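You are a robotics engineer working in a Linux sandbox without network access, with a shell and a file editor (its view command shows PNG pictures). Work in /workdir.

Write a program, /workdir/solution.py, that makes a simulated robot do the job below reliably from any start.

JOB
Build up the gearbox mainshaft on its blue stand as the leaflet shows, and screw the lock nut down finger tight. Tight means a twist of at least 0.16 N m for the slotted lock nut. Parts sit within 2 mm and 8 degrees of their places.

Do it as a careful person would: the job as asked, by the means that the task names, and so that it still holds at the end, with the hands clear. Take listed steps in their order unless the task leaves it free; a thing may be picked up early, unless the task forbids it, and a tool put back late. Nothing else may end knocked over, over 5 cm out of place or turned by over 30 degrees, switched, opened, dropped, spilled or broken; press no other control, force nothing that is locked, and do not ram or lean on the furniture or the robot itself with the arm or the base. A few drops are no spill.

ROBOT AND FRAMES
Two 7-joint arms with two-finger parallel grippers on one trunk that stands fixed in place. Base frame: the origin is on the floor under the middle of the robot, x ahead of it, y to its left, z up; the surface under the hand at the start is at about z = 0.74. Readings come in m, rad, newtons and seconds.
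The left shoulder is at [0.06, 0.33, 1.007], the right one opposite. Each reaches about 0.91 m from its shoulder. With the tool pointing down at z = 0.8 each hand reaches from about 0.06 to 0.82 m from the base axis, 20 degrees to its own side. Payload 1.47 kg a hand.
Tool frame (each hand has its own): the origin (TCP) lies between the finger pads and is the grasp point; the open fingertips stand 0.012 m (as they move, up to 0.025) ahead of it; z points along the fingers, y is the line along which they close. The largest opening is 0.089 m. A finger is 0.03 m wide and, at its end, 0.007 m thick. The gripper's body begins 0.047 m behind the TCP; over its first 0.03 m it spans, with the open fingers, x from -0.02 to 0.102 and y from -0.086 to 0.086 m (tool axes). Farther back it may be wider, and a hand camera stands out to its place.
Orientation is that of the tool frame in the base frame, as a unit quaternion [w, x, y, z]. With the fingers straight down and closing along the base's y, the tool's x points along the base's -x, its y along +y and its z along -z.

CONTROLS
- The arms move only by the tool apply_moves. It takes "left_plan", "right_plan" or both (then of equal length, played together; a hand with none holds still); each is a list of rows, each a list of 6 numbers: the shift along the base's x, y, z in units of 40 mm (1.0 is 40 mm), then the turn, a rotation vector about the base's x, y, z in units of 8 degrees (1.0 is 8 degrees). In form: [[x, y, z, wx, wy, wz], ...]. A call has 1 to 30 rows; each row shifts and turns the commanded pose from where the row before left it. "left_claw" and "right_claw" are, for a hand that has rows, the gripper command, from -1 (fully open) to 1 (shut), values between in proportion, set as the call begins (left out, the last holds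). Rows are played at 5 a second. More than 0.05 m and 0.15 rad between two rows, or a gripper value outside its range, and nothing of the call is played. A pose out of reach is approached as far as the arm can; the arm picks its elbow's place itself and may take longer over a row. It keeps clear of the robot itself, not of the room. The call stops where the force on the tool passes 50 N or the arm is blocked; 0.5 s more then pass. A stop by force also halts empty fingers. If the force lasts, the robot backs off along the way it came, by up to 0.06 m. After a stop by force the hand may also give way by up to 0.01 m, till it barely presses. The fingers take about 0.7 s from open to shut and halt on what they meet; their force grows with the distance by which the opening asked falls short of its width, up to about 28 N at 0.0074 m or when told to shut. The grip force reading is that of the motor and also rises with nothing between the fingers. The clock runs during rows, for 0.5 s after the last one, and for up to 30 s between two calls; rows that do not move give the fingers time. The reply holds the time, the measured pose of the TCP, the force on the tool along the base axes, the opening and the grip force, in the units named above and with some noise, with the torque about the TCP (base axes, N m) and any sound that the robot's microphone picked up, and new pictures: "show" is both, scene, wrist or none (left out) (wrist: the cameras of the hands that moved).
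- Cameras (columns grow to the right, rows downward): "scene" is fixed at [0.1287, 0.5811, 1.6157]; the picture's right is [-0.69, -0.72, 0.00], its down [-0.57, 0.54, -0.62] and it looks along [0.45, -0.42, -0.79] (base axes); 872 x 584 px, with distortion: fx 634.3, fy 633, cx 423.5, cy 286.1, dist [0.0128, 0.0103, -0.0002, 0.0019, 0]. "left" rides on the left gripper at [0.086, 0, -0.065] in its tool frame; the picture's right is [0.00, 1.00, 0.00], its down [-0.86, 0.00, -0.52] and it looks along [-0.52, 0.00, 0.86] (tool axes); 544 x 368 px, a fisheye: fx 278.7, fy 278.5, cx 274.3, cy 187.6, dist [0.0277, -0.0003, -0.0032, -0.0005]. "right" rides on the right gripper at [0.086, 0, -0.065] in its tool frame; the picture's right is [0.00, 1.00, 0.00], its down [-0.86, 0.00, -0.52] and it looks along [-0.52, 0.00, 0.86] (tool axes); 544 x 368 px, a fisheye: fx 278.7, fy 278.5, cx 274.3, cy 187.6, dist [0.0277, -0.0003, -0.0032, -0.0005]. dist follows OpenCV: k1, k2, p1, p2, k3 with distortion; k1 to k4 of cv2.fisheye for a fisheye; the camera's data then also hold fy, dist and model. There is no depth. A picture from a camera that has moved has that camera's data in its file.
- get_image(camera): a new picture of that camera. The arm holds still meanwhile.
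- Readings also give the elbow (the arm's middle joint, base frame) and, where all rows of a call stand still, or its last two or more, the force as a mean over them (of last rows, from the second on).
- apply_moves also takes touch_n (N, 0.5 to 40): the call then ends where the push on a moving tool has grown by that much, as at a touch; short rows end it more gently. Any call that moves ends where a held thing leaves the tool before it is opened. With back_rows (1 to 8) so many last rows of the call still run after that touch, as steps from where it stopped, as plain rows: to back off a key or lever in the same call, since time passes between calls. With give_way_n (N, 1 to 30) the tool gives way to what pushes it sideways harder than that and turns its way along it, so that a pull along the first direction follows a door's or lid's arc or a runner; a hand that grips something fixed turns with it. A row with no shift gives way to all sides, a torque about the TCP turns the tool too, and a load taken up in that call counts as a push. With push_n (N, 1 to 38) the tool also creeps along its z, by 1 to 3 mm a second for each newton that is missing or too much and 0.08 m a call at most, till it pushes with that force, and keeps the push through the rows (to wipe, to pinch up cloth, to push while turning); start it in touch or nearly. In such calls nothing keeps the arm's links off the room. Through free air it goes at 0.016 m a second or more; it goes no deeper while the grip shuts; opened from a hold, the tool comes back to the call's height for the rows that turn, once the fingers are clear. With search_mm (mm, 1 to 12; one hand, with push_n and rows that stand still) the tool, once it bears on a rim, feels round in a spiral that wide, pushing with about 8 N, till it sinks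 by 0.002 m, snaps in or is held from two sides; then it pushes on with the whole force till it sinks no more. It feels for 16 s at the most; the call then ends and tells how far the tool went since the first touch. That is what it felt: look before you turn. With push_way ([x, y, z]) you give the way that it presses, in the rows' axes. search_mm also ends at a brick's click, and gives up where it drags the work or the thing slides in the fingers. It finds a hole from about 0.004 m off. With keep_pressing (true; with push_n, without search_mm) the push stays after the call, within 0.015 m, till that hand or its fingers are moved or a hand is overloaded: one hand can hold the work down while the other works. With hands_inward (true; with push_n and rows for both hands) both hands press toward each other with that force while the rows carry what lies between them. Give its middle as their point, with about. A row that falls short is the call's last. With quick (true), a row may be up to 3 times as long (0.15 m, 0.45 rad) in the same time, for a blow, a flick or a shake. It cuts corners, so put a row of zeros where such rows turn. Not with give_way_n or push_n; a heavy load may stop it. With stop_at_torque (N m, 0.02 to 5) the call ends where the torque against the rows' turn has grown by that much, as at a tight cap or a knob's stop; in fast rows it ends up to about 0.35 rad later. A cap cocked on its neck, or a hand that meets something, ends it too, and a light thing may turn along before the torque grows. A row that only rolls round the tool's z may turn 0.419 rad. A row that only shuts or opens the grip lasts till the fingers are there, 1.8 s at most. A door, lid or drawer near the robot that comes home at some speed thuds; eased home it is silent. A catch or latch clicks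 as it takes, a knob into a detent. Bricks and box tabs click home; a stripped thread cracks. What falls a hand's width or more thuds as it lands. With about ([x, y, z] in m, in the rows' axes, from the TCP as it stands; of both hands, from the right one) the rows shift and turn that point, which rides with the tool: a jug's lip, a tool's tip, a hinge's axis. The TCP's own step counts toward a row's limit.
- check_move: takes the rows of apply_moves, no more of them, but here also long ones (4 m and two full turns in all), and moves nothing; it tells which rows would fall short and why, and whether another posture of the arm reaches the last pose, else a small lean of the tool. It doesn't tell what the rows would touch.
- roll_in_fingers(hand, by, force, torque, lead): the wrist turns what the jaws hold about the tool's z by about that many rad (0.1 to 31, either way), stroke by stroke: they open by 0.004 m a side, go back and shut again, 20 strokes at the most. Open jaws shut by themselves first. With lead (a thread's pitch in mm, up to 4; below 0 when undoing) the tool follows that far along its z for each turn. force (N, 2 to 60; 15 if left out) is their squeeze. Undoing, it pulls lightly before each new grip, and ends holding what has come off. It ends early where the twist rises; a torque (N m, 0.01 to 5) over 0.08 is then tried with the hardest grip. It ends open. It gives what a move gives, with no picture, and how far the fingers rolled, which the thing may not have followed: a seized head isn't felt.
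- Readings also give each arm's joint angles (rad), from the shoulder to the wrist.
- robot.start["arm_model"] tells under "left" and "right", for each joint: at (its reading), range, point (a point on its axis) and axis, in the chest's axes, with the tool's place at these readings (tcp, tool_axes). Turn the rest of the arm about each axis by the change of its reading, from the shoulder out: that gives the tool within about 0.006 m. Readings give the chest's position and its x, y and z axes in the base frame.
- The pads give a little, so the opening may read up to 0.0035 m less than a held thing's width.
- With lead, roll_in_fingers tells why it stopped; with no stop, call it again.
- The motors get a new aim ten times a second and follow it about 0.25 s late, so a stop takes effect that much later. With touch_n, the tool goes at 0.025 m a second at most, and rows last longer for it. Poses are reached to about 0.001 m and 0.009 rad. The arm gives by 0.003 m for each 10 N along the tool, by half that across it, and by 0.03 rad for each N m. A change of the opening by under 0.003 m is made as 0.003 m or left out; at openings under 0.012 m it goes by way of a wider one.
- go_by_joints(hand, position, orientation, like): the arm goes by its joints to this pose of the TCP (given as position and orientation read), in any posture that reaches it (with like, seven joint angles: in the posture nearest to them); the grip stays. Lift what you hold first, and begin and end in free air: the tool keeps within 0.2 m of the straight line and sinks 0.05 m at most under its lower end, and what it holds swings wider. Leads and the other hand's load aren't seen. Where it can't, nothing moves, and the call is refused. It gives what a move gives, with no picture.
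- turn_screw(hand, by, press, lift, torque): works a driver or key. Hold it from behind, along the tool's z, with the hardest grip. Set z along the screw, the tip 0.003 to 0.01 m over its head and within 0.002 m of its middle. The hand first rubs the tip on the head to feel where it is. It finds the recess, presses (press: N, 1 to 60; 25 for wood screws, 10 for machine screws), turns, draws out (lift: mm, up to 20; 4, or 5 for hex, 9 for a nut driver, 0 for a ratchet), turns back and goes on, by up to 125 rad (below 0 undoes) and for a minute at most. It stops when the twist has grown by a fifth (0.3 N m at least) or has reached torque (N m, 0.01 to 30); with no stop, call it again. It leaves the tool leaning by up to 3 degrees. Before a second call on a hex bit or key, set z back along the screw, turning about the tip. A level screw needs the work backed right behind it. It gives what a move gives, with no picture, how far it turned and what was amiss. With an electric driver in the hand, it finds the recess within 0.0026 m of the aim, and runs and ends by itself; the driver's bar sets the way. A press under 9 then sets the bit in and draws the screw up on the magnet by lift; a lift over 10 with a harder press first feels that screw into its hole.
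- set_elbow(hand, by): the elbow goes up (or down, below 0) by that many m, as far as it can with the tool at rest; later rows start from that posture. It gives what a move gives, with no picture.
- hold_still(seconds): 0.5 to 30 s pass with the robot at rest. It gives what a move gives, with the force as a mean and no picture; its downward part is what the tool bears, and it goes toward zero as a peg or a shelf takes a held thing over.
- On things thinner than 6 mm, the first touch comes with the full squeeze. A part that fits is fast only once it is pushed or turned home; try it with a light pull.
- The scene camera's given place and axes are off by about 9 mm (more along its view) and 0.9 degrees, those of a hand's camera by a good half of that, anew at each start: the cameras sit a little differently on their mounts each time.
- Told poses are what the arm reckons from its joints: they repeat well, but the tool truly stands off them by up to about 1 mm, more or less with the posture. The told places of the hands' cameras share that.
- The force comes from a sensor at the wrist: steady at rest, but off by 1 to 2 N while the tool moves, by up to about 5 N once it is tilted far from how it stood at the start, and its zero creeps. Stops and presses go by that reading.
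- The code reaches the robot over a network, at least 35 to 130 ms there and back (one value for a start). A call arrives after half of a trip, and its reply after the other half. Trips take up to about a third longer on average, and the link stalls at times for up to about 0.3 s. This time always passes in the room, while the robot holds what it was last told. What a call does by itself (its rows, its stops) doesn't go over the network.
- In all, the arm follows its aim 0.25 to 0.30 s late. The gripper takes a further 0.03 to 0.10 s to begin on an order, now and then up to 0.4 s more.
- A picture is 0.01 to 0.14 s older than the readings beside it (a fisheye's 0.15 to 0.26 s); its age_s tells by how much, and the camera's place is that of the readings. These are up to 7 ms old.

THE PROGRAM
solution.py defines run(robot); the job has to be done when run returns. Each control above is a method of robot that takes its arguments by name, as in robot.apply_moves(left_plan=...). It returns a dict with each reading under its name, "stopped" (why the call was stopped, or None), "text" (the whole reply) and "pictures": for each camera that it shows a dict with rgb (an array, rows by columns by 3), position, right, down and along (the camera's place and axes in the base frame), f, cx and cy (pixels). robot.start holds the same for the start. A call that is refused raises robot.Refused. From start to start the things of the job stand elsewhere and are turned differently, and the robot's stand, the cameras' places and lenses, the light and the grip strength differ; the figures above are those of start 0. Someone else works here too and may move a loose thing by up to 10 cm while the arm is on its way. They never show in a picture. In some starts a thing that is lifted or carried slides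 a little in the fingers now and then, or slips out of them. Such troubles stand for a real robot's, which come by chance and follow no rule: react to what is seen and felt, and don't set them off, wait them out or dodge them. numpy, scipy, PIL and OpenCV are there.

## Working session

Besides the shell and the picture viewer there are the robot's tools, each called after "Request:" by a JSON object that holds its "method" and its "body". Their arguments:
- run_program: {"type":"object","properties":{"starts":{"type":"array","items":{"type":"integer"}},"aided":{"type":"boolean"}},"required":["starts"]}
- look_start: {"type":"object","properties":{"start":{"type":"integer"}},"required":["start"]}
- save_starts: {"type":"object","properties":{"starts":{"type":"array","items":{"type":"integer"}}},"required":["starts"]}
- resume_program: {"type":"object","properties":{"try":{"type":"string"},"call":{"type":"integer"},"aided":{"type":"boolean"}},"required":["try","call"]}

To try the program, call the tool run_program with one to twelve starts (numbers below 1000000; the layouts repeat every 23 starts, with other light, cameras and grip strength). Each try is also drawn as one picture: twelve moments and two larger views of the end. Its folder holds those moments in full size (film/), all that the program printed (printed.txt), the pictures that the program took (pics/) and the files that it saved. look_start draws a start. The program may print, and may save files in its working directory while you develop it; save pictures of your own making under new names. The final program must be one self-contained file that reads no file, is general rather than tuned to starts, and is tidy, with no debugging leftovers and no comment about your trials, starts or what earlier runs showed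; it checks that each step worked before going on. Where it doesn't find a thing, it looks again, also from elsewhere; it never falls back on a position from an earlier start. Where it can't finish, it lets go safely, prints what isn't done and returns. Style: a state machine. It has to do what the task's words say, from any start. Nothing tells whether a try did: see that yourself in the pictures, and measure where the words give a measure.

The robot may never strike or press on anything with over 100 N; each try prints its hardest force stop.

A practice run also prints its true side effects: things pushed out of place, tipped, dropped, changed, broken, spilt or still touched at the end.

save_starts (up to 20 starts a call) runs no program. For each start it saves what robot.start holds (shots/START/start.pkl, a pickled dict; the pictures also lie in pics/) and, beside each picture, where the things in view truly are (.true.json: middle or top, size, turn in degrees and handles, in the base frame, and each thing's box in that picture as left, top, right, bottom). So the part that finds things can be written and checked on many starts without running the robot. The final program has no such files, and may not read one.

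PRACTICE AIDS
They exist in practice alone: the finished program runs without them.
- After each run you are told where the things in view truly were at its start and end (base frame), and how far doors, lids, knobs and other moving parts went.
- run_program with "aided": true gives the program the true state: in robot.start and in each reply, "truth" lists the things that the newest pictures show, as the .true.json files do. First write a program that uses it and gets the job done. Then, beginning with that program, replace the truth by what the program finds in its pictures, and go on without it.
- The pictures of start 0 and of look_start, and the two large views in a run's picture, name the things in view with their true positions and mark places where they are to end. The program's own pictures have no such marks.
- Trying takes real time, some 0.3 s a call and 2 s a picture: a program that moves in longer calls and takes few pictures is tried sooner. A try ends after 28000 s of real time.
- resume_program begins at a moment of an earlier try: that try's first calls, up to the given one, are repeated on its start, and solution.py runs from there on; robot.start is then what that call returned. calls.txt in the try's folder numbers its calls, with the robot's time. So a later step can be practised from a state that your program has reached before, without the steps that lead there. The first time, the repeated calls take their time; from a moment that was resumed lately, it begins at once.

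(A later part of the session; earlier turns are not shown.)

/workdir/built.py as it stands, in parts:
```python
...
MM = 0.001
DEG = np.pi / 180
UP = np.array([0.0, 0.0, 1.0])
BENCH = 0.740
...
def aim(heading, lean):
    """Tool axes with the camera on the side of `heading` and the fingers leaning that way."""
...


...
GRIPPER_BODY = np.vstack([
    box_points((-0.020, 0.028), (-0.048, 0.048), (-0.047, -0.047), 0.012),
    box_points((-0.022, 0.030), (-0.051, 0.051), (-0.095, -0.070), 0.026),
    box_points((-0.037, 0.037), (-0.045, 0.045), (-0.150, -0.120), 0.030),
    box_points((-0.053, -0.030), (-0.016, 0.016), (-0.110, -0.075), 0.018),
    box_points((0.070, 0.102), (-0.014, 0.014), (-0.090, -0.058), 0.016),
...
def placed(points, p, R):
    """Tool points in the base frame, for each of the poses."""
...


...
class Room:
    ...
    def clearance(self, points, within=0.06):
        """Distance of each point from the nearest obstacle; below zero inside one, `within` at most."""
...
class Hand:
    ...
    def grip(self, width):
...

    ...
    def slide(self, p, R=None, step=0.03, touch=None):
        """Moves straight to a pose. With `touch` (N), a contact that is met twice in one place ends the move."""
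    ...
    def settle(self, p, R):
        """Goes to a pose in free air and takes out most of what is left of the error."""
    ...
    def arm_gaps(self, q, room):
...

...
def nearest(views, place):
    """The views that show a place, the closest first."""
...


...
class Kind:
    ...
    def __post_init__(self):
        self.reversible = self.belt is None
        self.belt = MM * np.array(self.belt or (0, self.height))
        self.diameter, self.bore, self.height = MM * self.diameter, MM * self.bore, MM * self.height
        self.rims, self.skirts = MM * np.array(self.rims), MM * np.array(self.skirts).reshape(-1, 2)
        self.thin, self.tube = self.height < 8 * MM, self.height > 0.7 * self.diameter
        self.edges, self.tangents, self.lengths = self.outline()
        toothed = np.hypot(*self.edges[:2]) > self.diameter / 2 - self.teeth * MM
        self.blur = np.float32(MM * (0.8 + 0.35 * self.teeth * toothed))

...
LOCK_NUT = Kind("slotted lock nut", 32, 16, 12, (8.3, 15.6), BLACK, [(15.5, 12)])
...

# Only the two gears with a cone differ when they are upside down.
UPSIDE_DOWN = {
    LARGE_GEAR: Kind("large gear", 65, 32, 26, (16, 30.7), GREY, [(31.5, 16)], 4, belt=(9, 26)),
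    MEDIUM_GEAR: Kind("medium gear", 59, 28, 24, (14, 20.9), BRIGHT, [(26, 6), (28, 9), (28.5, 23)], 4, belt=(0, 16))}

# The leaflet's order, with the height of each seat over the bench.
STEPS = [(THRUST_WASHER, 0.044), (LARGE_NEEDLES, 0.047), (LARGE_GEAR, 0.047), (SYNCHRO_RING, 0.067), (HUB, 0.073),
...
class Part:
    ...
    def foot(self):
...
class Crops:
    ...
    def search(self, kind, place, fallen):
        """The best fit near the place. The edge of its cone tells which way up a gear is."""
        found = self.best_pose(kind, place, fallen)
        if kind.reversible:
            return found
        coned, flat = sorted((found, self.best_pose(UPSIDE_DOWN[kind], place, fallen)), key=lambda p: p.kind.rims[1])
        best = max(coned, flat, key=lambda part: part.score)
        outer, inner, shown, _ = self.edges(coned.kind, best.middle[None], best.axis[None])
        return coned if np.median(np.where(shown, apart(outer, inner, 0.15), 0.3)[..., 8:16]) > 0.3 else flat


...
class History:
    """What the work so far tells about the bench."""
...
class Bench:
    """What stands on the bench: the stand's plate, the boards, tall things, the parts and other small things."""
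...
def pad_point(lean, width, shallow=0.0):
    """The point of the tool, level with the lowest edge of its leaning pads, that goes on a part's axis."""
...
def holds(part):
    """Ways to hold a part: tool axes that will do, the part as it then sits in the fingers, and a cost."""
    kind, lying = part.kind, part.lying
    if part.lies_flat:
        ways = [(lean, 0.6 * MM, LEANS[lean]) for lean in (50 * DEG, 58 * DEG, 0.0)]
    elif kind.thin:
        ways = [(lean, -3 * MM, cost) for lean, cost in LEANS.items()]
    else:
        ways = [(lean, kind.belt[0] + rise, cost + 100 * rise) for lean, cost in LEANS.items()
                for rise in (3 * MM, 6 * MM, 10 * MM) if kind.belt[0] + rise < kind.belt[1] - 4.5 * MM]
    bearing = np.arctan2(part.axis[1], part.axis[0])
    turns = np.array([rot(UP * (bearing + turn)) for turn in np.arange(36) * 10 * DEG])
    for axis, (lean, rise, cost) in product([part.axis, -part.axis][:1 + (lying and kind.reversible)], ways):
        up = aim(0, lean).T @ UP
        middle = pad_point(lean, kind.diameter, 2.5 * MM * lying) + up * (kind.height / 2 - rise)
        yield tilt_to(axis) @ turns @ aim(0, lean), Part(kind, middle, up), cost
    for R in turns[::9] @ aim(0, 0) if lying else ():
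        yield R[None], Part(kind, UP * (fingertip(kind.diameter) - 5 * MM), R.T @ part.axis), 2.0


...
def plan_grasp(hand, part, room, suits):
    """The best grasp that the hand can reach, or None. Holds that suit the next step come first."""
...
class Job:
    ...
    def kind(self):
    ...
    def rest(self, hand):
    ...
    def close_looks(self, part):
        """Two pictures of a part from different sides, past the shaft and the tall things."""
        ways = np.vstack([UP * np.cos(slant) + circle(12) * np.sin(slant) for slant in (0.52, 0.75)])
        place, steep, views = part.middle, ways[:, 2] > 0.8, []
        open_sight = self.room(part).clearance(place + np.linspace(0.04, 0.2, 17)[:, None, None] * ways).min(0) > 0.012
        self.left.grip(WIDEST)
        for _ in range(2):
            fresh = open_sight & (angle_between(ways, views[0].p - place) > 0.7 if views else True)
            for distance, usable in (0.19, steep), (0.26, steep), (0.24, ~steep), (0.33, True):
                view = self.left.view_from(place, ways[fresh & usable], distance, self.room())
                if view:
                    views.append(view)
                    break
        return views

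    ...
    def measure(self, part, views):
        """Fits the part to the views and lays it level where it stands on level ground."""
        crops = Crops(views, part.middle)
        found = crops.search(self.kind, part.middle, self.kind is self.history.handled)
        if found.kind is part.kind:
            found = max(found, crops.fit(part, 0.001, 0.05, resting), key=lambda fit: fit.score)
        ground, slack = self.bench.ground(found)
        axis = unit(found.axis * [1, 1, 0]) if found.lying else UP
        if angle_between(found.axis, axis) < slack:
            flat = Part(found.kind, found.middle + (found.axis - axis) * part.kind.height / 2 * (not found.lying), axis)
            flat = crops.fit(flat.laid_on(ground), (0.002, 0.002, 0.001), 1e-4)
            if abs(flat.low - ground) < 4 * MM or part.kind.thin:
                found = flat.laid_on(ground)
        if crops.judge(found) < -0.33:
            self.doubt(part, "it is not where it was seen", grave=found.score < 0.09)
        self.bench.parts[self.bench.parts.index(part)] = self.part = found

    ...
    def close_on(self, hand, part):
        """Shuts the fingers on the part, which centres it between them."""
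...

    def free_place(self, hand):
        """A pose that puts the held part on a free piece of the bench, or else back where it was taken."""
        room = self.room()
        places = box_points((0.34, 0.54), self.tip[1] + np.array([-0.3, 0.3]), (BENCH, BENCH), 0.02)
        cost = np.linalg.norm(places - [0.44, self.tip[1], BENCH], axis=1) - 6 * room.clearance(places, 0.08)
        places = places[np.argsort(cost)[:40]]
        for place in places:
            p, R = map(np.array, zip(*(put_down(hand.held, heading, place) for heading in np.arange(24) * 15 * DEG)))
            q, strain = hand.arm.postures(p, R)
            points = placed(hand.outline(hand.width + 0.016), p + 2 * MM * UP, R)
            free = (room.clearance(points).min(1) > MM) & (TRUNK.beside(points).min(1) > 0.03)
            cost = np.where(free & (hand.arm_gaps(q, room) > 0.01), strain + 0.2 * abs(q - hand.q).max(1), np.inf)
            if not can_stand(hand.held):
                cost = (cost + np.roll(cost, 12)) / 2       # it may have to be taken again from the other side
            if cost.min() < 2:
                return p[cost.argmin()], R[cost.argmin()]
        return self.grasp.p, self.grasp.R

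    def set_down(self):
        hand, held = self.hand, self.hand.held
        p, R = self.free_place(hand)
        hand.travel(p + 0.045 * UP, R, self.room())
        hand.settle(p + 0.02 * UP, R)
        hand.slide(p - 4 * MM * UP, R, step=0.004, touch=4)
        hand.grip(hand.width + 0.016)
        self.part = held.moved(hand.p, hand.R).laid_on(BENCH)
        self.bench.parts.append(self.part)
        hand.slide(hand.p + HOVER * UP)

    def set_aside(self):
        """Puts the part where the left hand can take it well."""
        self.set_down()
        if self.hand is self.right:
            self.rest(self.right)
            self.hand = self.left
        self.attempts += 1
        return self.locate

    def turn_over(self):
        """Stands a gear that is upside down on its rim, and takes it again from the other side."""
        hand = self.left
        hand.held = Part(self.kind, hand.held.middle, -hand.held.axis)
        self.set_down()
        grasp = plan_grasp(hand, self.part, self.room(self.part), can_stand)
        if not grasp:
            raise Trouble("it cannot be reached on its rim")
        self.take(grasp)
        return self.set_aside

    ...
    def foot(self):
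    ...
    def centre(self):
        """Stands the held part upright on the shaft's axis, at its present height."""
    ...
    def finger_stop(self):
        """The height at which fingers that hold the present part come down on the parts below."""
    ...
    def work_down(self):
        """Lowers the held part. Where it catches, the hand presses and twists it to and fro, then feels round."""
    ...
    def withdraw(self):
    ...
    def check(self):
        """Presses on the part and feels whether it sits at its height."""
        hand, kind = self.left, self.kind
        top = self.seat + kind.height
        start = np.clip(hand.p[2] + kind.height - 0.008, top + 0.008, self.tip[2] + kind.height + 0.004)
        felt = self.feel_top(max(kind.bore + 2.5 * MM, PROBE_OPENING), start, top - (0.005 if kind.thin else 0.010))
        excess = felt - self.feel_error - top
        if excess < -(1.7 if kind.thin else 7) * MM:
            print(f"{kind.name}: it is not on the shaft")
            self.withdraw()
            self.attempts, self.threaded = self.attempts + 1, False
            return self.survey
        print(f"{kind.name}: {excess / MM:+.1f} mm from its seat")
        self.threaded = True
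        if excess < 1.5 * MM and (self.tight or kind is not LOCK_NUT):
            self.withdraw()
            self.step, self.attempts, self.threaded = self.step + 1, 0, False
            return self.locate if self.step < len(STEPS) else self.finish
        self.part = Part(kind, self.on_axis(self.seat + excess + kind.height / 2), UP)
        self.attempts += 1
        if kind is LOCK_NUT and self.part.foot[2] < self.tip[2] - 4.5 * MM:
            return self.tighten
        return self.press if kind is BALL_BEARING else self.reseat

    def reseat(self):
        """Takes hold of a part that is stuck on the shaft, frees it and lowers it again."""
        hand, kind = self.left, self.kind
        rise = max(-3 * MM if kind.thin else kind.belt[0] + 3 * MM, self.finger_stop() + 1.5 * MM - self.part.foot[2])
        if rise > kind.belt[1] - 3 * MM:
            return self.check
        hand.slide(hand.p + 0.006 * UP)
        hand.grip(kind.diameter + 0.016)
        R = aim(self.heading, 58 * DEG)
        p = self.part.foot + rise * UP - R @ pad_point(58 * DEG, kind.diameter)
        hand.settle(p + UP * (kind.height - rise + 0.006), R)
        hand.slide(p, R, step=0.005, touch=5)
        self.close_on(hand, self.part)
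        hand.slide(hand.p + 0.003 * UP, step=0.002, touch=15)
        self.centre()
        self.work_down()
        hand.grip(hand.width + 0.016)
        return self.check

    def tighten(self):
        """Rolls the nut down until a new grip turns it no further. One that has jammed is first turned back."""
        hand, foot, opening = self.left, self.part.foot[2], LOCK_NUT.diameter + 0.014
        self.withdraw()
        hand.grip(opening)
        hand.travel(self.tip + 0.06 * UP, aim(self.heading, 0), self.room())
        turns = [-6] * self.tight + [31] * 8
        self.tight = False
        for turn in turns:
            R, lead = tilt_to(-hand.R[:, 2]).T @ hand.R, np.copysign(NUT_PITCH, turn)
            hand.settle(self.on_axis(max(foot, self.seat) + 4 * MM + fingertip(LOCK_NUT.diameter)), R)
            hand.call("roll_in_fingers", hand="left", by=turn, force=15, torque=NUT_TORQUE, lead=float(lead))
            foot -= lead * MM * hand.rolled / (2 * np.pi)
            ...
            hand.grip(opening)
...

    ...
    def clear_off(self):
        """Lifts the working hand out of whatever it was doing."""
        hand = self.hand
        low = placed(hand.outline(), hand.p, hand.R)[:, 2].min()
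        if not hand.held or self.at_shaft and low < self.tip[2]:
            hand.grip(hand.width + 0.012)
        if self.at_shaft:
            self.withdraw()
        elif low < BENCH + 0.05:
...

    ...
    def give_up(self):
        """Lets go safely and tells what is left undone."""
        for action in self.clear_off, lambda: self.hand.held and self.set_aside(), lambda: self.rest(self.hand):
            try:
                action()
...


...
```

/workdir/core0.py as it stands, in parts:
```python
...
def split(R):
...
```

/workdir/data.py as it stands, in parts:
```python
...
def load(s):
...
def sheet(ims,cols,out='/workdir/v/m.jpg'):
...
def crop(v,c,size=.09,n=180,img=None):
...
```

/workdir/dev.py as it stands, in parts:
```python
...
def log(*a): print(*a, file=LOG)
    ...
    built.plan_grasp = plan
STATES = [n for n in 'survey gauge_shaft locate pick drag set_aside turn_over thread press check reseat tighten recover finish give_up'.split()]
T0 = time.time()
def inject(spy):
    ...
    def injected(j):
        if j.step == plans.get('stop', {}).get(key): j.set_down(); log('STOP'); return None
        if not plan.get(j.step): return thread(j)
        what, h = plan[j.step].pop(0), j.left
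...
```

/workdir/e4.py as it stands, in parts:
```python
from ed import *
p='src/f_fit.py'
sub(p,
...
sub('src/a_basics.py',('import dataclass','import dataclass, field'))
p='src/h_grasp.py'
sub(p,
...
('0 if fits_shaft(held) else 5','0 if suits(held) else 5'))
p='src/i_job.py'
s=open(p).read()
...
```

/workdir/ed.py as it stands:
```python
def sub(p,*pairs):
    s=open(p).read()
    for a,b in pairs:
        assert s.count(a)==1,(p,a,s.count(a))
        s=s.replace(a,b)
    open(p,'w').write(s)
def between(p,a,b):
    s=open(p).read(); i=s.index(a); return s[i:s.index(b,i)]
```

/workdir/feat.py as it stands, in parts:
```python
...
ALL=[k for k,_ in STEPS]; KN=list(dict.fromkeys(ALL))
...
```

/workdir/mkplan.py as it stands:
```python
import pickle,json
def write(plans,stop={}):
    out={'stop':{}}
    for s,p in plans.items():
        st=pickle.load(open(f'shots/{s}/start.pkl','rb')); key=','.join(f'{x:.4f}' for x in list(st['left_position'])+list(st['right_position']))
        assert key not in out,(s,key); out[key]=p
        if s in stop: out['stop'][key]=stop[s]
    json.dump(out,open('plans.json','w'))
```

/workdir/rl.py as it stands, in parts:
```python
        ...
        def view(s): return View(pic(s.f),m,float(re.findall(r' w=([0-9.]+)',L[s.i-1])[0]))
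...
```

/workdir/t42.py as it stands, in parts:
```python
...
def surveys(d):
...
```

```bash
cd /workdir; cat o1.txt o2.txt | cut -c1-200
```

```text
027_start115 large gear [([0.38, 0.137, 0.753], 180, 127.0)] r=0.263 [(1, 1, 0.87, True)] 
027_start115 splined hub [([0.378, 0.14, 0.765], 90, -15.0)] r=0.265 [(1, 91, 0.28, False)] 
027_start115 medium gear [([0.44, 0.177, 0.752], 180, 27.0)] r=0.200 [(1, 0, 0.83, True)] 
027_start115 steel washer [([0.439, 0.177, 0.741], 0, -79.0)] r=0.202 [(1, 2, 0.55, False)] 
027_start115 slotted lock nut [([0.707, 0.258, 0.746], 0, 116.0)] r=0.104 [(1, 1, 0.53, False)] 
027_start117 brass synchro ring [([0.399, 0.237, 0.743], 0, 152.0), ([0.699, -0.115, 0.761], 0, -100.0)] r=0.248 [(2, 3, 0.81, False), (1, 2, 0.4, False)] 
027_start117 medium gear [([0.4, 0.238, 0.752], 180, 53.0)] r=0.248 [(2, 0, 0.82, True)] 
027_start117 black spacer [([0.394, 0.238, 0.757], 90, -165.0)] r=0.254 [(2, 90, 0.17, False)] 
027_start117 steel washer [([0.44, 0.177, 0.741], 0, -84.0)] r=0.202 [(1, 0, 0.54, False)] 
027_start119 bronze thrust washer [([0.584, -0.066, 0.758], 22, -94.0)] r=0.201 [(1, 22, 0.27, False)] 
027_start119 bronze thrust washer [([0.584, -0.066, 0.758], 22, -94.0)] r=0.201 [(2, 21, 0.37, False)] 
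027_start119 splined hub [([0.597, 0.357, 0.756], 180, -28.0)] r=0.234 [(1, 4, 0.73, False)] 
027_start119 brass synchro ring [([0.64, 0.127, 0.81], 0, -132.0), ([0.649, -0.08, 0.751], 0, -103.0)] r=0.207 [(2, 7, 0.52, False)] 
027_start119 brass synchro ring [([0.64, 0.127, 0.81], 0, -132.0), ([0.649, -0.08, 0.751], 0, -103.0)] r=0.207 [(1, 4, 0.48, False)] 
027_start119 medium gear [([0.726, 0.344, 0.76], 0, 5.0)] r=0.216 [(2, 3, 0.69, False)] 
027_start119 small gear [([0.568, 0.387, 0.771], 90, 108.0)] r=0.269 [(3, 91, 0.64, False)] 
027_start119 small gear [([0.568, 0.387, 0.771], 90, 108.0)] r=0.253 [(2, 88, 0.62, False)] 
027_start119 steel washer [([0.502, -0.06, 0.749], 0, -70.0)] r=0.232 [(1, 2, 0.4, False)] 
027_start121 large gear [([0.692, 0.252, 0.761], 0, 65.0)] r=0.181 [(2, 1, 0.59, False)] 
027_start121 splined hub [([0.686, 0.351, 0.756], 0, 146.0)] r=0.276 [(1, 1, 0.75, False)] 
027_start121 grooved sleeve [([0.463, 0.152, 0.757], 167, 73.0)] r=0.191 [(1, 13, 0.68, False)] 
027_start121 medium gear [([0.7, 0.151, 0.757], 169, 77.0)] r=0.094 [(2, 8, 0.67, True)] 
027_start121 small gear [([0.477, 0.214, 0.755], 17, 78.0)] r=0.211 [(1, 18, 0.79, False)] 
027_start121 steel washer [([0.6, -0.01, 0.741], 180, -137.0)] r=0.097 [(0, 2, 0.61, False)] 
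027_start121 steel washer [([0.6, -0.011, 0.741], 180, -139.0)] r=0.098 [(1, 2, 0.6, False)] 
027_start121 slotted lock nut [([0.482, 0.136, 0.746], 0, 126.0)] r=0.168 [(1, 1, 0.69, False)] 
028_start200 large needle bearing [([0.342, 0.178, 0.753], 0, -82.0)] r=0.297 [(1, 3, 0.68, False)] 
028_start200 brass synchro ring [([0.64, 0.177, 0.81], 0, 141.0), ([0.729, 0.11, 0.743], 0, -151.0)] r=0.112 [(1, 1, 0.36, False)] 
028_start200 brass synchro ring [([0.64, 0.177, 0.81], 0, 141.0), ([0.729, 0.11, 0.743], 0, -151.0)] r=0.112 [(1, 1, 0.54, False)] 
028_start205 large needle bearing [([0.385, 0.005, 0.753], 0, -122.0)] r=0.262 [(1, 2, 0.6, False)] 
028_start208 small needle bearing [([0.752, 0.109, 0.752], 0, -143.0)] r=0.113 [(2, 1, 0.66, False)] 
028_start208 small needle bearing [([0.752, 0.109, 0.752], 0, -143.0)] r=0.113 [(2, 2, 0.63, False)] 
028_start210 brass synchro ring [([0.64, 0.177, 0.81], 0, 134.0), ([0.743, -0.068, 0.761], 0, -90.0)] r=0.267 [(1, 3, 0.84, False)] 
028_start210 black spacer [([0.706, -0.16, 0.747], 0, -108.0)] r=0.344 [(1, 2, 0.67, False)] 
032_start116 bronze thrust washer [([0.42, 0.128, 0.741], 0, -144.0)] r=0.219 [(1, 1, 0.44, False)] 
032_start116 large gear [([0.559, 0.453, 0.759], 11, -25.0)] r=0.334 [(1, 12, 0.64, False)] 
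032_start116 grooved sleeve [([0.431, 0.136, 0.77], 90, 134.0)] r=0.204 [(1, 91, 0.08, False)] 
032_start116 grooved sleeve [([0.431, 0.136, 0.77], 90, 134.0)] r=0.208 [(1, 91, 0.06, False)] 
032_start116 brass synchro ring [([0.64, 0.127, 0.81], 0, 128.0), ([0.438, 0.128, 0.743], 0, -148.0)] r=0.201 [(1, 2, 0.33, False)] 
032_start116 brass synchro ring [([0.64, 0.127, 0.81], 0, 128.0), ([0.469, 0.141, 0.743], 0, -147.0)] r=0.171 [(1, 0, 0.19, False)] 
032_start118 large gear [([0.433, 0.139, 0.772], 90, 1.0)] r=0.209 [(1, 91, 0.14, False)] 
032_start118 large gear [([0.433, 0.139, 0.772], 90, 1.0)] r=0.210 [(1, 89, 0.1, False)] 
032_start118 medium gear [([0.438, 0.156, 0.769], 90, 16.0)] r=0.204 [(10, 118, 0.09, True)] BAD
032_start118 medium gear [([0.438, 0.156, 0.769], 90, 16.0)] r=0.202 [(1, 88, 0.05, True)] 
027_start116 bronze thrust washer [([0.419, 0.128, 0.741], 0, -144.0)] r=0.220 [(1, 1, 0.43, False)] 
027_start118 large gear [([0.409, 0.138, 0.772], 90, -178.0)] r=0.233 [(1, 90, 0.09, False)] 
027_start118 large gear [([0.409, 0.138, 0.772], 90, -178.0)] r=0.233 [(1, 89, 0.12, False)] 
027_start120 bronze thrust washer [([0.66, -0.168, 0.759], 0, -90.0)] r=0.246 [(1, 4, 0.51, False)] 
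027_start120 large needle bearing [([0.479, 0.16, 0.753], 180, 136.0)] r=0.180 [(1, 1, 0.74, False)] 
027_start120 brass synchro ring [([0.68, 0.034, 0.75], 164, -109.0), ([0.743, -0.168, 0.761], 0, -90.0)] r=0.058 [(1, 13, 0.22, False), (2, 2, 0.75, False)] 
027_start120 brass synchro ring [([0.68, 0.034, 0.75], 164, -109.0), ([0.743, -0.168, 0.761], 0, -90.0)] r=0.060 [(1, 13, 0.07, False), (2, 2, 0.65, False)] 
027_start120 grooved sleeve [([0.744, 0.11, 0.75], 0, 45.0)] r=0.111 [(1, 1, 0.57, False)] 
027_start120 brass synchro ring [([0.68, 0.034, 0.75], 164, -109.0), ([0.64, 0.077, 0.81], 0, -138.0)] r=0.059 [(1, 14, 0.07, False)] 
027_start120 brass synchro ring [([0.68, 0.034, 0.75], 164, -109.0), ([0.64, 0.077, 0.81], 0, -138.0)] r=0.069 [(1, 14, 0.24, False)] 
027_start122 brass synchro ring [([0.64, 0.177, 0.81], 0, 138.0), ([0.759, -0.084, 0.761], 0, -88.0)] r=0.286 [(141, 2, 0.03, False)] BAD
027_start122 brass synchro ring [([0.64, 0.177, 0.81], 0, 138.0), ([0.759, -0.084, 0.761], 0, -88.0)] r=0.286 [(141, 1, 0.21, False)] BAD
027_start122 medium gear [([0.564, 0.209, 0.762], 43, 121.0)] r=0.083 [(3, 46, 0.52, False)] 
027_start122 black spacer [([0.454, 0.084, 0.747], 0, -127.0)] r=0.208 [(2, 1, 0.68, False)] 
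027_start122 small gear [([0.478, 0.209, 0.749], 0, -24.0)] r=0.166 [(2, 2, 0.85, False)] 
027_start122 ball bearing [([0.506, 0.162, 0.746], 0, 4.0)] r=0.134 [(1, 2, 0.62, False)] 
027_start122 steel washer [([0.593, -0.008, 0.749], 0, -68.0)] r=0.188 [(1, 2, 0.19, False)] 
028_start201 grooved sleeve [([0.532, 0.374, 0.758], 0, 43.0)] r=0.224 [(1, 4, 0.53, False)] 
028_start206 ball bearing [([0.459, 0.074, 0.746], 0, -162.0)] r=0.208 [(2, 0, 0.51, False)] 
028_start209 grooved sleeve [([0.438, 0.36, 0.75], 0, 164.0)] r=0.271 [(1, 0, 0.65, False)] 
032_start115 bronze thrust washer [([0.604, 0.13, 0.75], 21, -73.0)] r=0.058 [(2, 20, 0.33, False)] 
032_start115 bronze thrust washer [([0.604, 0.13, 0.75], 21, -73.0)] r=0.057 [(2, 20, 0.21, False)] 
032_start117 large needle bearing [([0.599, 0.207, 0.766], 12, -34.0)] r=0.051 [(1, 11, 0.54, False)] 
032_start117 splined hub [([0.525, 0.135, 0.748], 0, -90.0)] r=0.124 [(1, 2, 0.65, False)] 
032_start117 brass synchro ring [([0.639, 0.177, 0.81], 0, 128.0), ([0.678, 0.224, 0.75], 16, -117.0)] r=0.059 [(1, 10, 0.45, False)] 
032_start117 black spacer [([0.652, 0.226, 0.761], 14, -5.0)] r=0.052 [(2, 12, 0.23, False)] 
032_start117 black spacer [([0.652, 0.226, 0.761], 14, -5.0)] r=0.051 [(231, 0, 0.44, False)] BAD
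032_start119 bronze thrust washer [([0.359, 0.167, 0.741], 0, -132.0)] r=0.283 [(1, 0, 0.46, False)] 
032_start119 bronze thrust washer [([0.357, 0.208, 0.741], 0, -132.0)] r=0.294 [(1, 0, 0.45, False)] 
032_start119 large gear [([0.571, 0.129, 0.759], 11, 152.0)] r=0.071 [(1, 11, 0.61, False)] 
032_start119 large gear [([0.566, 0.127, 0.758], 10, 150.0)] r=0.073 [(1, 9, 0.67, False)] 
032_start119 grooved sleeve [([0.675, 0.184, 0.757], 13, 87.0)] r=0.067 [(1, 14, 0.54, False)] 
032_start119 small needle bearing [([0.375, 0.048, 0.752], 0, 36.0)] r=0.283 [(1, 2, 0.65, False)] 
032_start119 medium gear [([0.575, 0.14, 0.757], 15, 67.0)] r=0.066 [(1, 19, 0.74, False)] 
032_start119 black spacer [([0.527, 0.0, 0.755], 0, 72.0)] r=0.170 [(1, 3, 0.61, False)] 
032_start119 ball bearing [([0.646, -0.265, 0.746], 0, -11.0)] r=0.415 [(1, 1, 0.64, False)] 
```

```bash
cd /workdir; cat > t47.py <<'EOF'
from t42 import *
ims=[]
for d,name,k in (('runs/027_start122','brass synchro ring',0),('runs/032_start117','black spacer',1)):
    S=surveys(d); H=History(); B=Bench([v.view() for v in S[0][1]],ALL,H)
    step,V,tr,found=[s for s in S[1:] if STEPS[s[0]][0].name==name][k]; H.handled=STEPS[step][0]; vs=[v.view() for v in V]
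    B=Bench(vs,ALL[step:],H); print(step,tr,found[0])
    for p in B.parts: print('  ',p.kind.name,p.middle,round(p.tilt/DEG),round(float(p.score),2))
    p=B.parts[0]; ims+=[crop(v,p.middle,.12,180)[0] for v in (nearest(vs,p.middle)*3)[:3]]
    c=np.array(eval(tr.split('truly')[1])[-1][0]); ims+=[crop(v,c,.12,180)[0] for v in (nearest(vs,c)*3)[:3]]
sheet(ims,6)
EOF
python3 t47.py
```

```text
6    truly [([0.64, 0.177, 0.81], 0, 138.0), ([0.759, -0.084, 0.761], 0, -88.0)]    found brass synchro ring [0.7238 0.0851 0.7441] 2 -0.21 
   brass synchro ring [0.724 0.085 0.744] 2 0.03
   small needle bearing [0.553 0.121 0.751] 1 0.49
   medium gear [0.579 0.395 0.76 ] 4 0.29
   black spacer [0.343 0.063 0.746] 0 0.34
   small gear [0.536 0.198 0.749] 2 0.44
   ball bearing [0.443 0.153 0.745] 1 0.39
   steel washer [ 0.54  -0.092  0.759] 2 0.31
   slotted lock nut [0.727 0.158 0.746] 5 0.16
9    truly [([0.652, 0.226, 0.761], 14, -5.0)]    found black spacer [0.437  0.1432 0.7458] 0 0.14 
   black spacer [0.437 0.143 0.746] 0 0.44
   small gear [0.77  0.469 0.758] 6 0.5
   ball bearing [ 0.545 -0.493  0.759] 24 -0.41
   steel washer [ 0.485 -0.076  0.759] 6 0.34
   slotted lock nut [0.63  0.246 0.746] 2 0.14
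```

View /workdir/v/m.jpg

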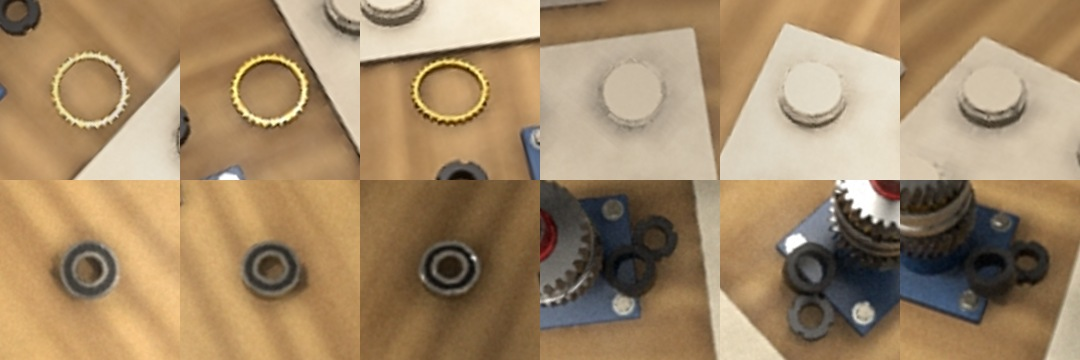

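```bash
cd /workdir; cat > e5.py <<'EOF'
from ed import *
sub('src/f_fit.py',('''        self.reversible = self.belt is None
''',''),('''# Only the two gears with a cone differ when they are upside down.''','''# Only the two gears with a cone look different when they are upside down.'''),
('''belt=(0, 16))}
''','''belt=(0, 16))}
ONE_WAY_UP = [*UPSIDE_DOWN, *UPSIDE_DOWN.values(), LOCK_NUT]
'''),('        if kind.reversible:\n','        if kind not in UPSIDE_DOWN:\n'))
sub('src/h_grasp.py',('''    for axis, (lean, rise, cost) in product([part.axis, -part.axis][:1 + (lying and kind.reversible)], ways):
''','''    axes = [part.axis, -part.axis] if lying and kind not in ONE_WAY_UP else [part.axis]
    for axis, (lean, rise, cost) in product(axes, ways):
'''))
sub('src/i_job.py',
('''        open_sight = self.room(part).clearance(place + np.linspace(0.04, 0.2, 17)[:, None, None] * ways).min(0) > 0.012
''','''        open_sight = self.room(part).clearance(place + np.linspace(0.04, 0.2, 17)[:, None, None] * ways).min(0) > 0.012
        if part.lying and not part.kind.tube:
            open_sight &= abs(ways @ part.axis) > 0.4
'''),
('grave=found.score < 0.09)','grave=found.score < (0.05 if found.lying else 0.09))'),
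('''    def free_place(self, hand):
        """A pose that puts the held part on a free piece of the bench, or else back where it was taken."""
        room = self.room()
''','''    def free_place(self):
        """A pose that puts the held part on a free piece of the bench, or else back where it was taken."""
        hand, room = self.hand, self.room()
'''),
('''            cost = np.where(free & (hand.arm_gaps(q, room) > 0.01), strain + 0.2 * abs(q - hand.q).max(1), np.inf)
''','''            free &= (placed(GRIPPER_BODY, p, R)[..., 2].min(1) > BENCH + 4 * MM) & (hand.arm_gaps(q, room) > 0.01)
            cost = np.where(free, strain + 0.2 * abs(q - hand.q).max(1), np.inf)
'''),
('''    def set_down(self):
        hand, held = self.hand, self.hand.held
        p, R = self.free_place(hand)
''','''    def set_down(self, p, R):
        hand, held = self.hand, self.hand.held
'''),
('''        self.set_down()
        if self.hand is self.right:''','''        self.set_down(*self.free_place())
        if self.hand is self.right:'''),
('''"""Stands a gear that is upside down''','''"""Stands a part that is upside down'''),
('''        self.set_down()
        grasp = plan_grasp(''','''        self.set_down(*self.free_place())
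        grasp = plan_grasp('''),
('''            return self.tighten
        return self.press''','''            return self.take_off if excess < 3 * MM else self.tighten
        return self.press'''),
(between('src/i_job.py','    def reseat(self):','    def tighten'),'''    def regrip(self, rise):
        """Takes hold of the part on the shaft, with the lowest edge of the pads so far above its foot."""
        hand, kind = self.left, self.kind
        hand.slide(hand.p + 0.006 * UP)
        hand.grip(kind.diameter + 0.016)
        R = aim(self.heading, 58 * DEG)
        p = self.part.foot + rise * UP - R @ pad_point(58 * DEG, kind.diameter)
        hand.settle(p + UP * (kind.height - rise + 0.006), R)
        hand.slide(p, R, step=0.005, touch=5)
        self.close_on(hand, self.part)

    def reseat(self):
        """Frees a part that is stuck on the shaft and lowers it again."""
        hand, kind = self.left, self.kind
        rise = max(-3 * MM if kind.thin else kind.belt[0] + 3 * MM, self.finger_stop() + 1.5 * MM - self.part.foot[2])
        if rise > kind.belt[1] - 3 * MM:
            return self.check
        self.regrip(rise)
        hand.slide(hand.p + 0.003 * UP, step=0.002, touch=15)
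        self.centre()
        self.work_down()
        hand.grip(hand.width + 0.016)
        return self.check

    def take_off(self):
        """Pulls lightly at a nut that is low but not tight. If it comes off, it was upside down and never caught."""
        hand = self.left
        self.regrip(3 * MM)
        hand.slide(hand.p + 0.025 * UP, step=0.004, touch=10)
        if self.foot[2] < self.tip[2]:
            hand.grip(hand.width + 0.016)
            return self.tighten
        self.withdraw()
        self.threaded = False
        return self.turn_over

'''),
('''        for action in self.clear_off, lambda: self.hand.held and self.set_aside(), lambda: self.rest(self.hand):
''','''        hand = self.hand
        for action in (self.clear_off,
                       lambda: hand.held and self.set_down(*self.free_place()),
                       lambda: hand.held and self.set_down(self.grasp.p, self.grasp.R),
                       lambda: self.rest(hand)):
'''))
sub('dev.py',("j.set_down(); log('STOP')","j.set_down(*j.free_place()); log('STOP')"),("            j.set_down()\n","            j.set_down(*j.free_place())\n"),("check reseat tighten","check reseat take_off tighten"))
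EOF
PYTHONPATH=. python3 e5.py; python3 build.py; awk 'length>120' built.py; grep -n 'reversible' built.py; python3 -c "
import json,pickle,glob
P=json.load(open('plans.json'))
for s in range(115,127):
    st=pickle.load(open(f'shots/{s}/start.pkl','rb')); key=','.join(f'{x:.4f}' for x in list(st['left_position'])+list(st['right_position'])); print(s,P.get(key))
"
```

```text
115 {'0': ['plate'], '1': ['drag'], '3': ['plate'], '7': ['plate'], '11': ['plate'], '12': ['plate']}
116 {'0': ['flat'], '2': ['drag'], '5': ['rim'], '6': ['flat', 'drag'], '13': ['invert']}
117 {'1': ['plate'], '4': ['drag'], '6': ['plate'], '9': ['plate'], '12': ['flat', 'drag'], '13': ['plate']}
118 {'2': ['rim'], '8': ['rim'], '10': ['plate'], '13': ['rim']}
119 {'0': ['flat', 'drag'], '2': ['plate'], '5': ['plate'], '7': ['drag'], '8': ['plate'], '11': ['drag']}
120 {'1': ['drop'], '3': ['drop'], '4': ['plate'], '9': ['drag'], '12': ['drop'], '13': ['drag']}
121 None
122 None
123 None
124 None
125 None
126 None
```

```bash
cd /workdir; python3 -c "
import mkplan
mkplan.write({115:{0:['plate'],3:['plate'],7:['plate'],11:['plate'],12:['plate']},
116:{5:['rim'],13:['invert']},
117:{1:['plate'],6:['plate'],9:['plate'],13:['plate']},
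118:{2:['rim'],8:['rim'],10:['plate'],13:['rim']},
119:{0:['drop'],2:['drop'],5:['drop'],8:['drop'],13:['drop']},
120:{1:['drop'],3:['drop'],4:['plate'],12:['drop']},
121:{1:['drop'],4:['drop'],7:['drop'],9:['drop'],13:['drop']},
122:{2:['drop'],6:['drop'],10:['drop'],11:['drop'],13:['invert']},
123:{0:['drop'],3:['drop'],8:['drop'],12:['drop'],13:['drop']},
124:{2:['drop'],5:['drop'],9:['drop'],10:['drop'],11:['drop']},
125:{1:['drop'],4:['drop'],7:['drop'],8:['drop'],13:['drop']},
126:{0:['drop'],6:['drop'],9:['drop'],10:['drop'],12:['drop']}})"; cat solution.py
```

```text
import sys
sys.path.insert(0,'/workdir')
from dev import run
```

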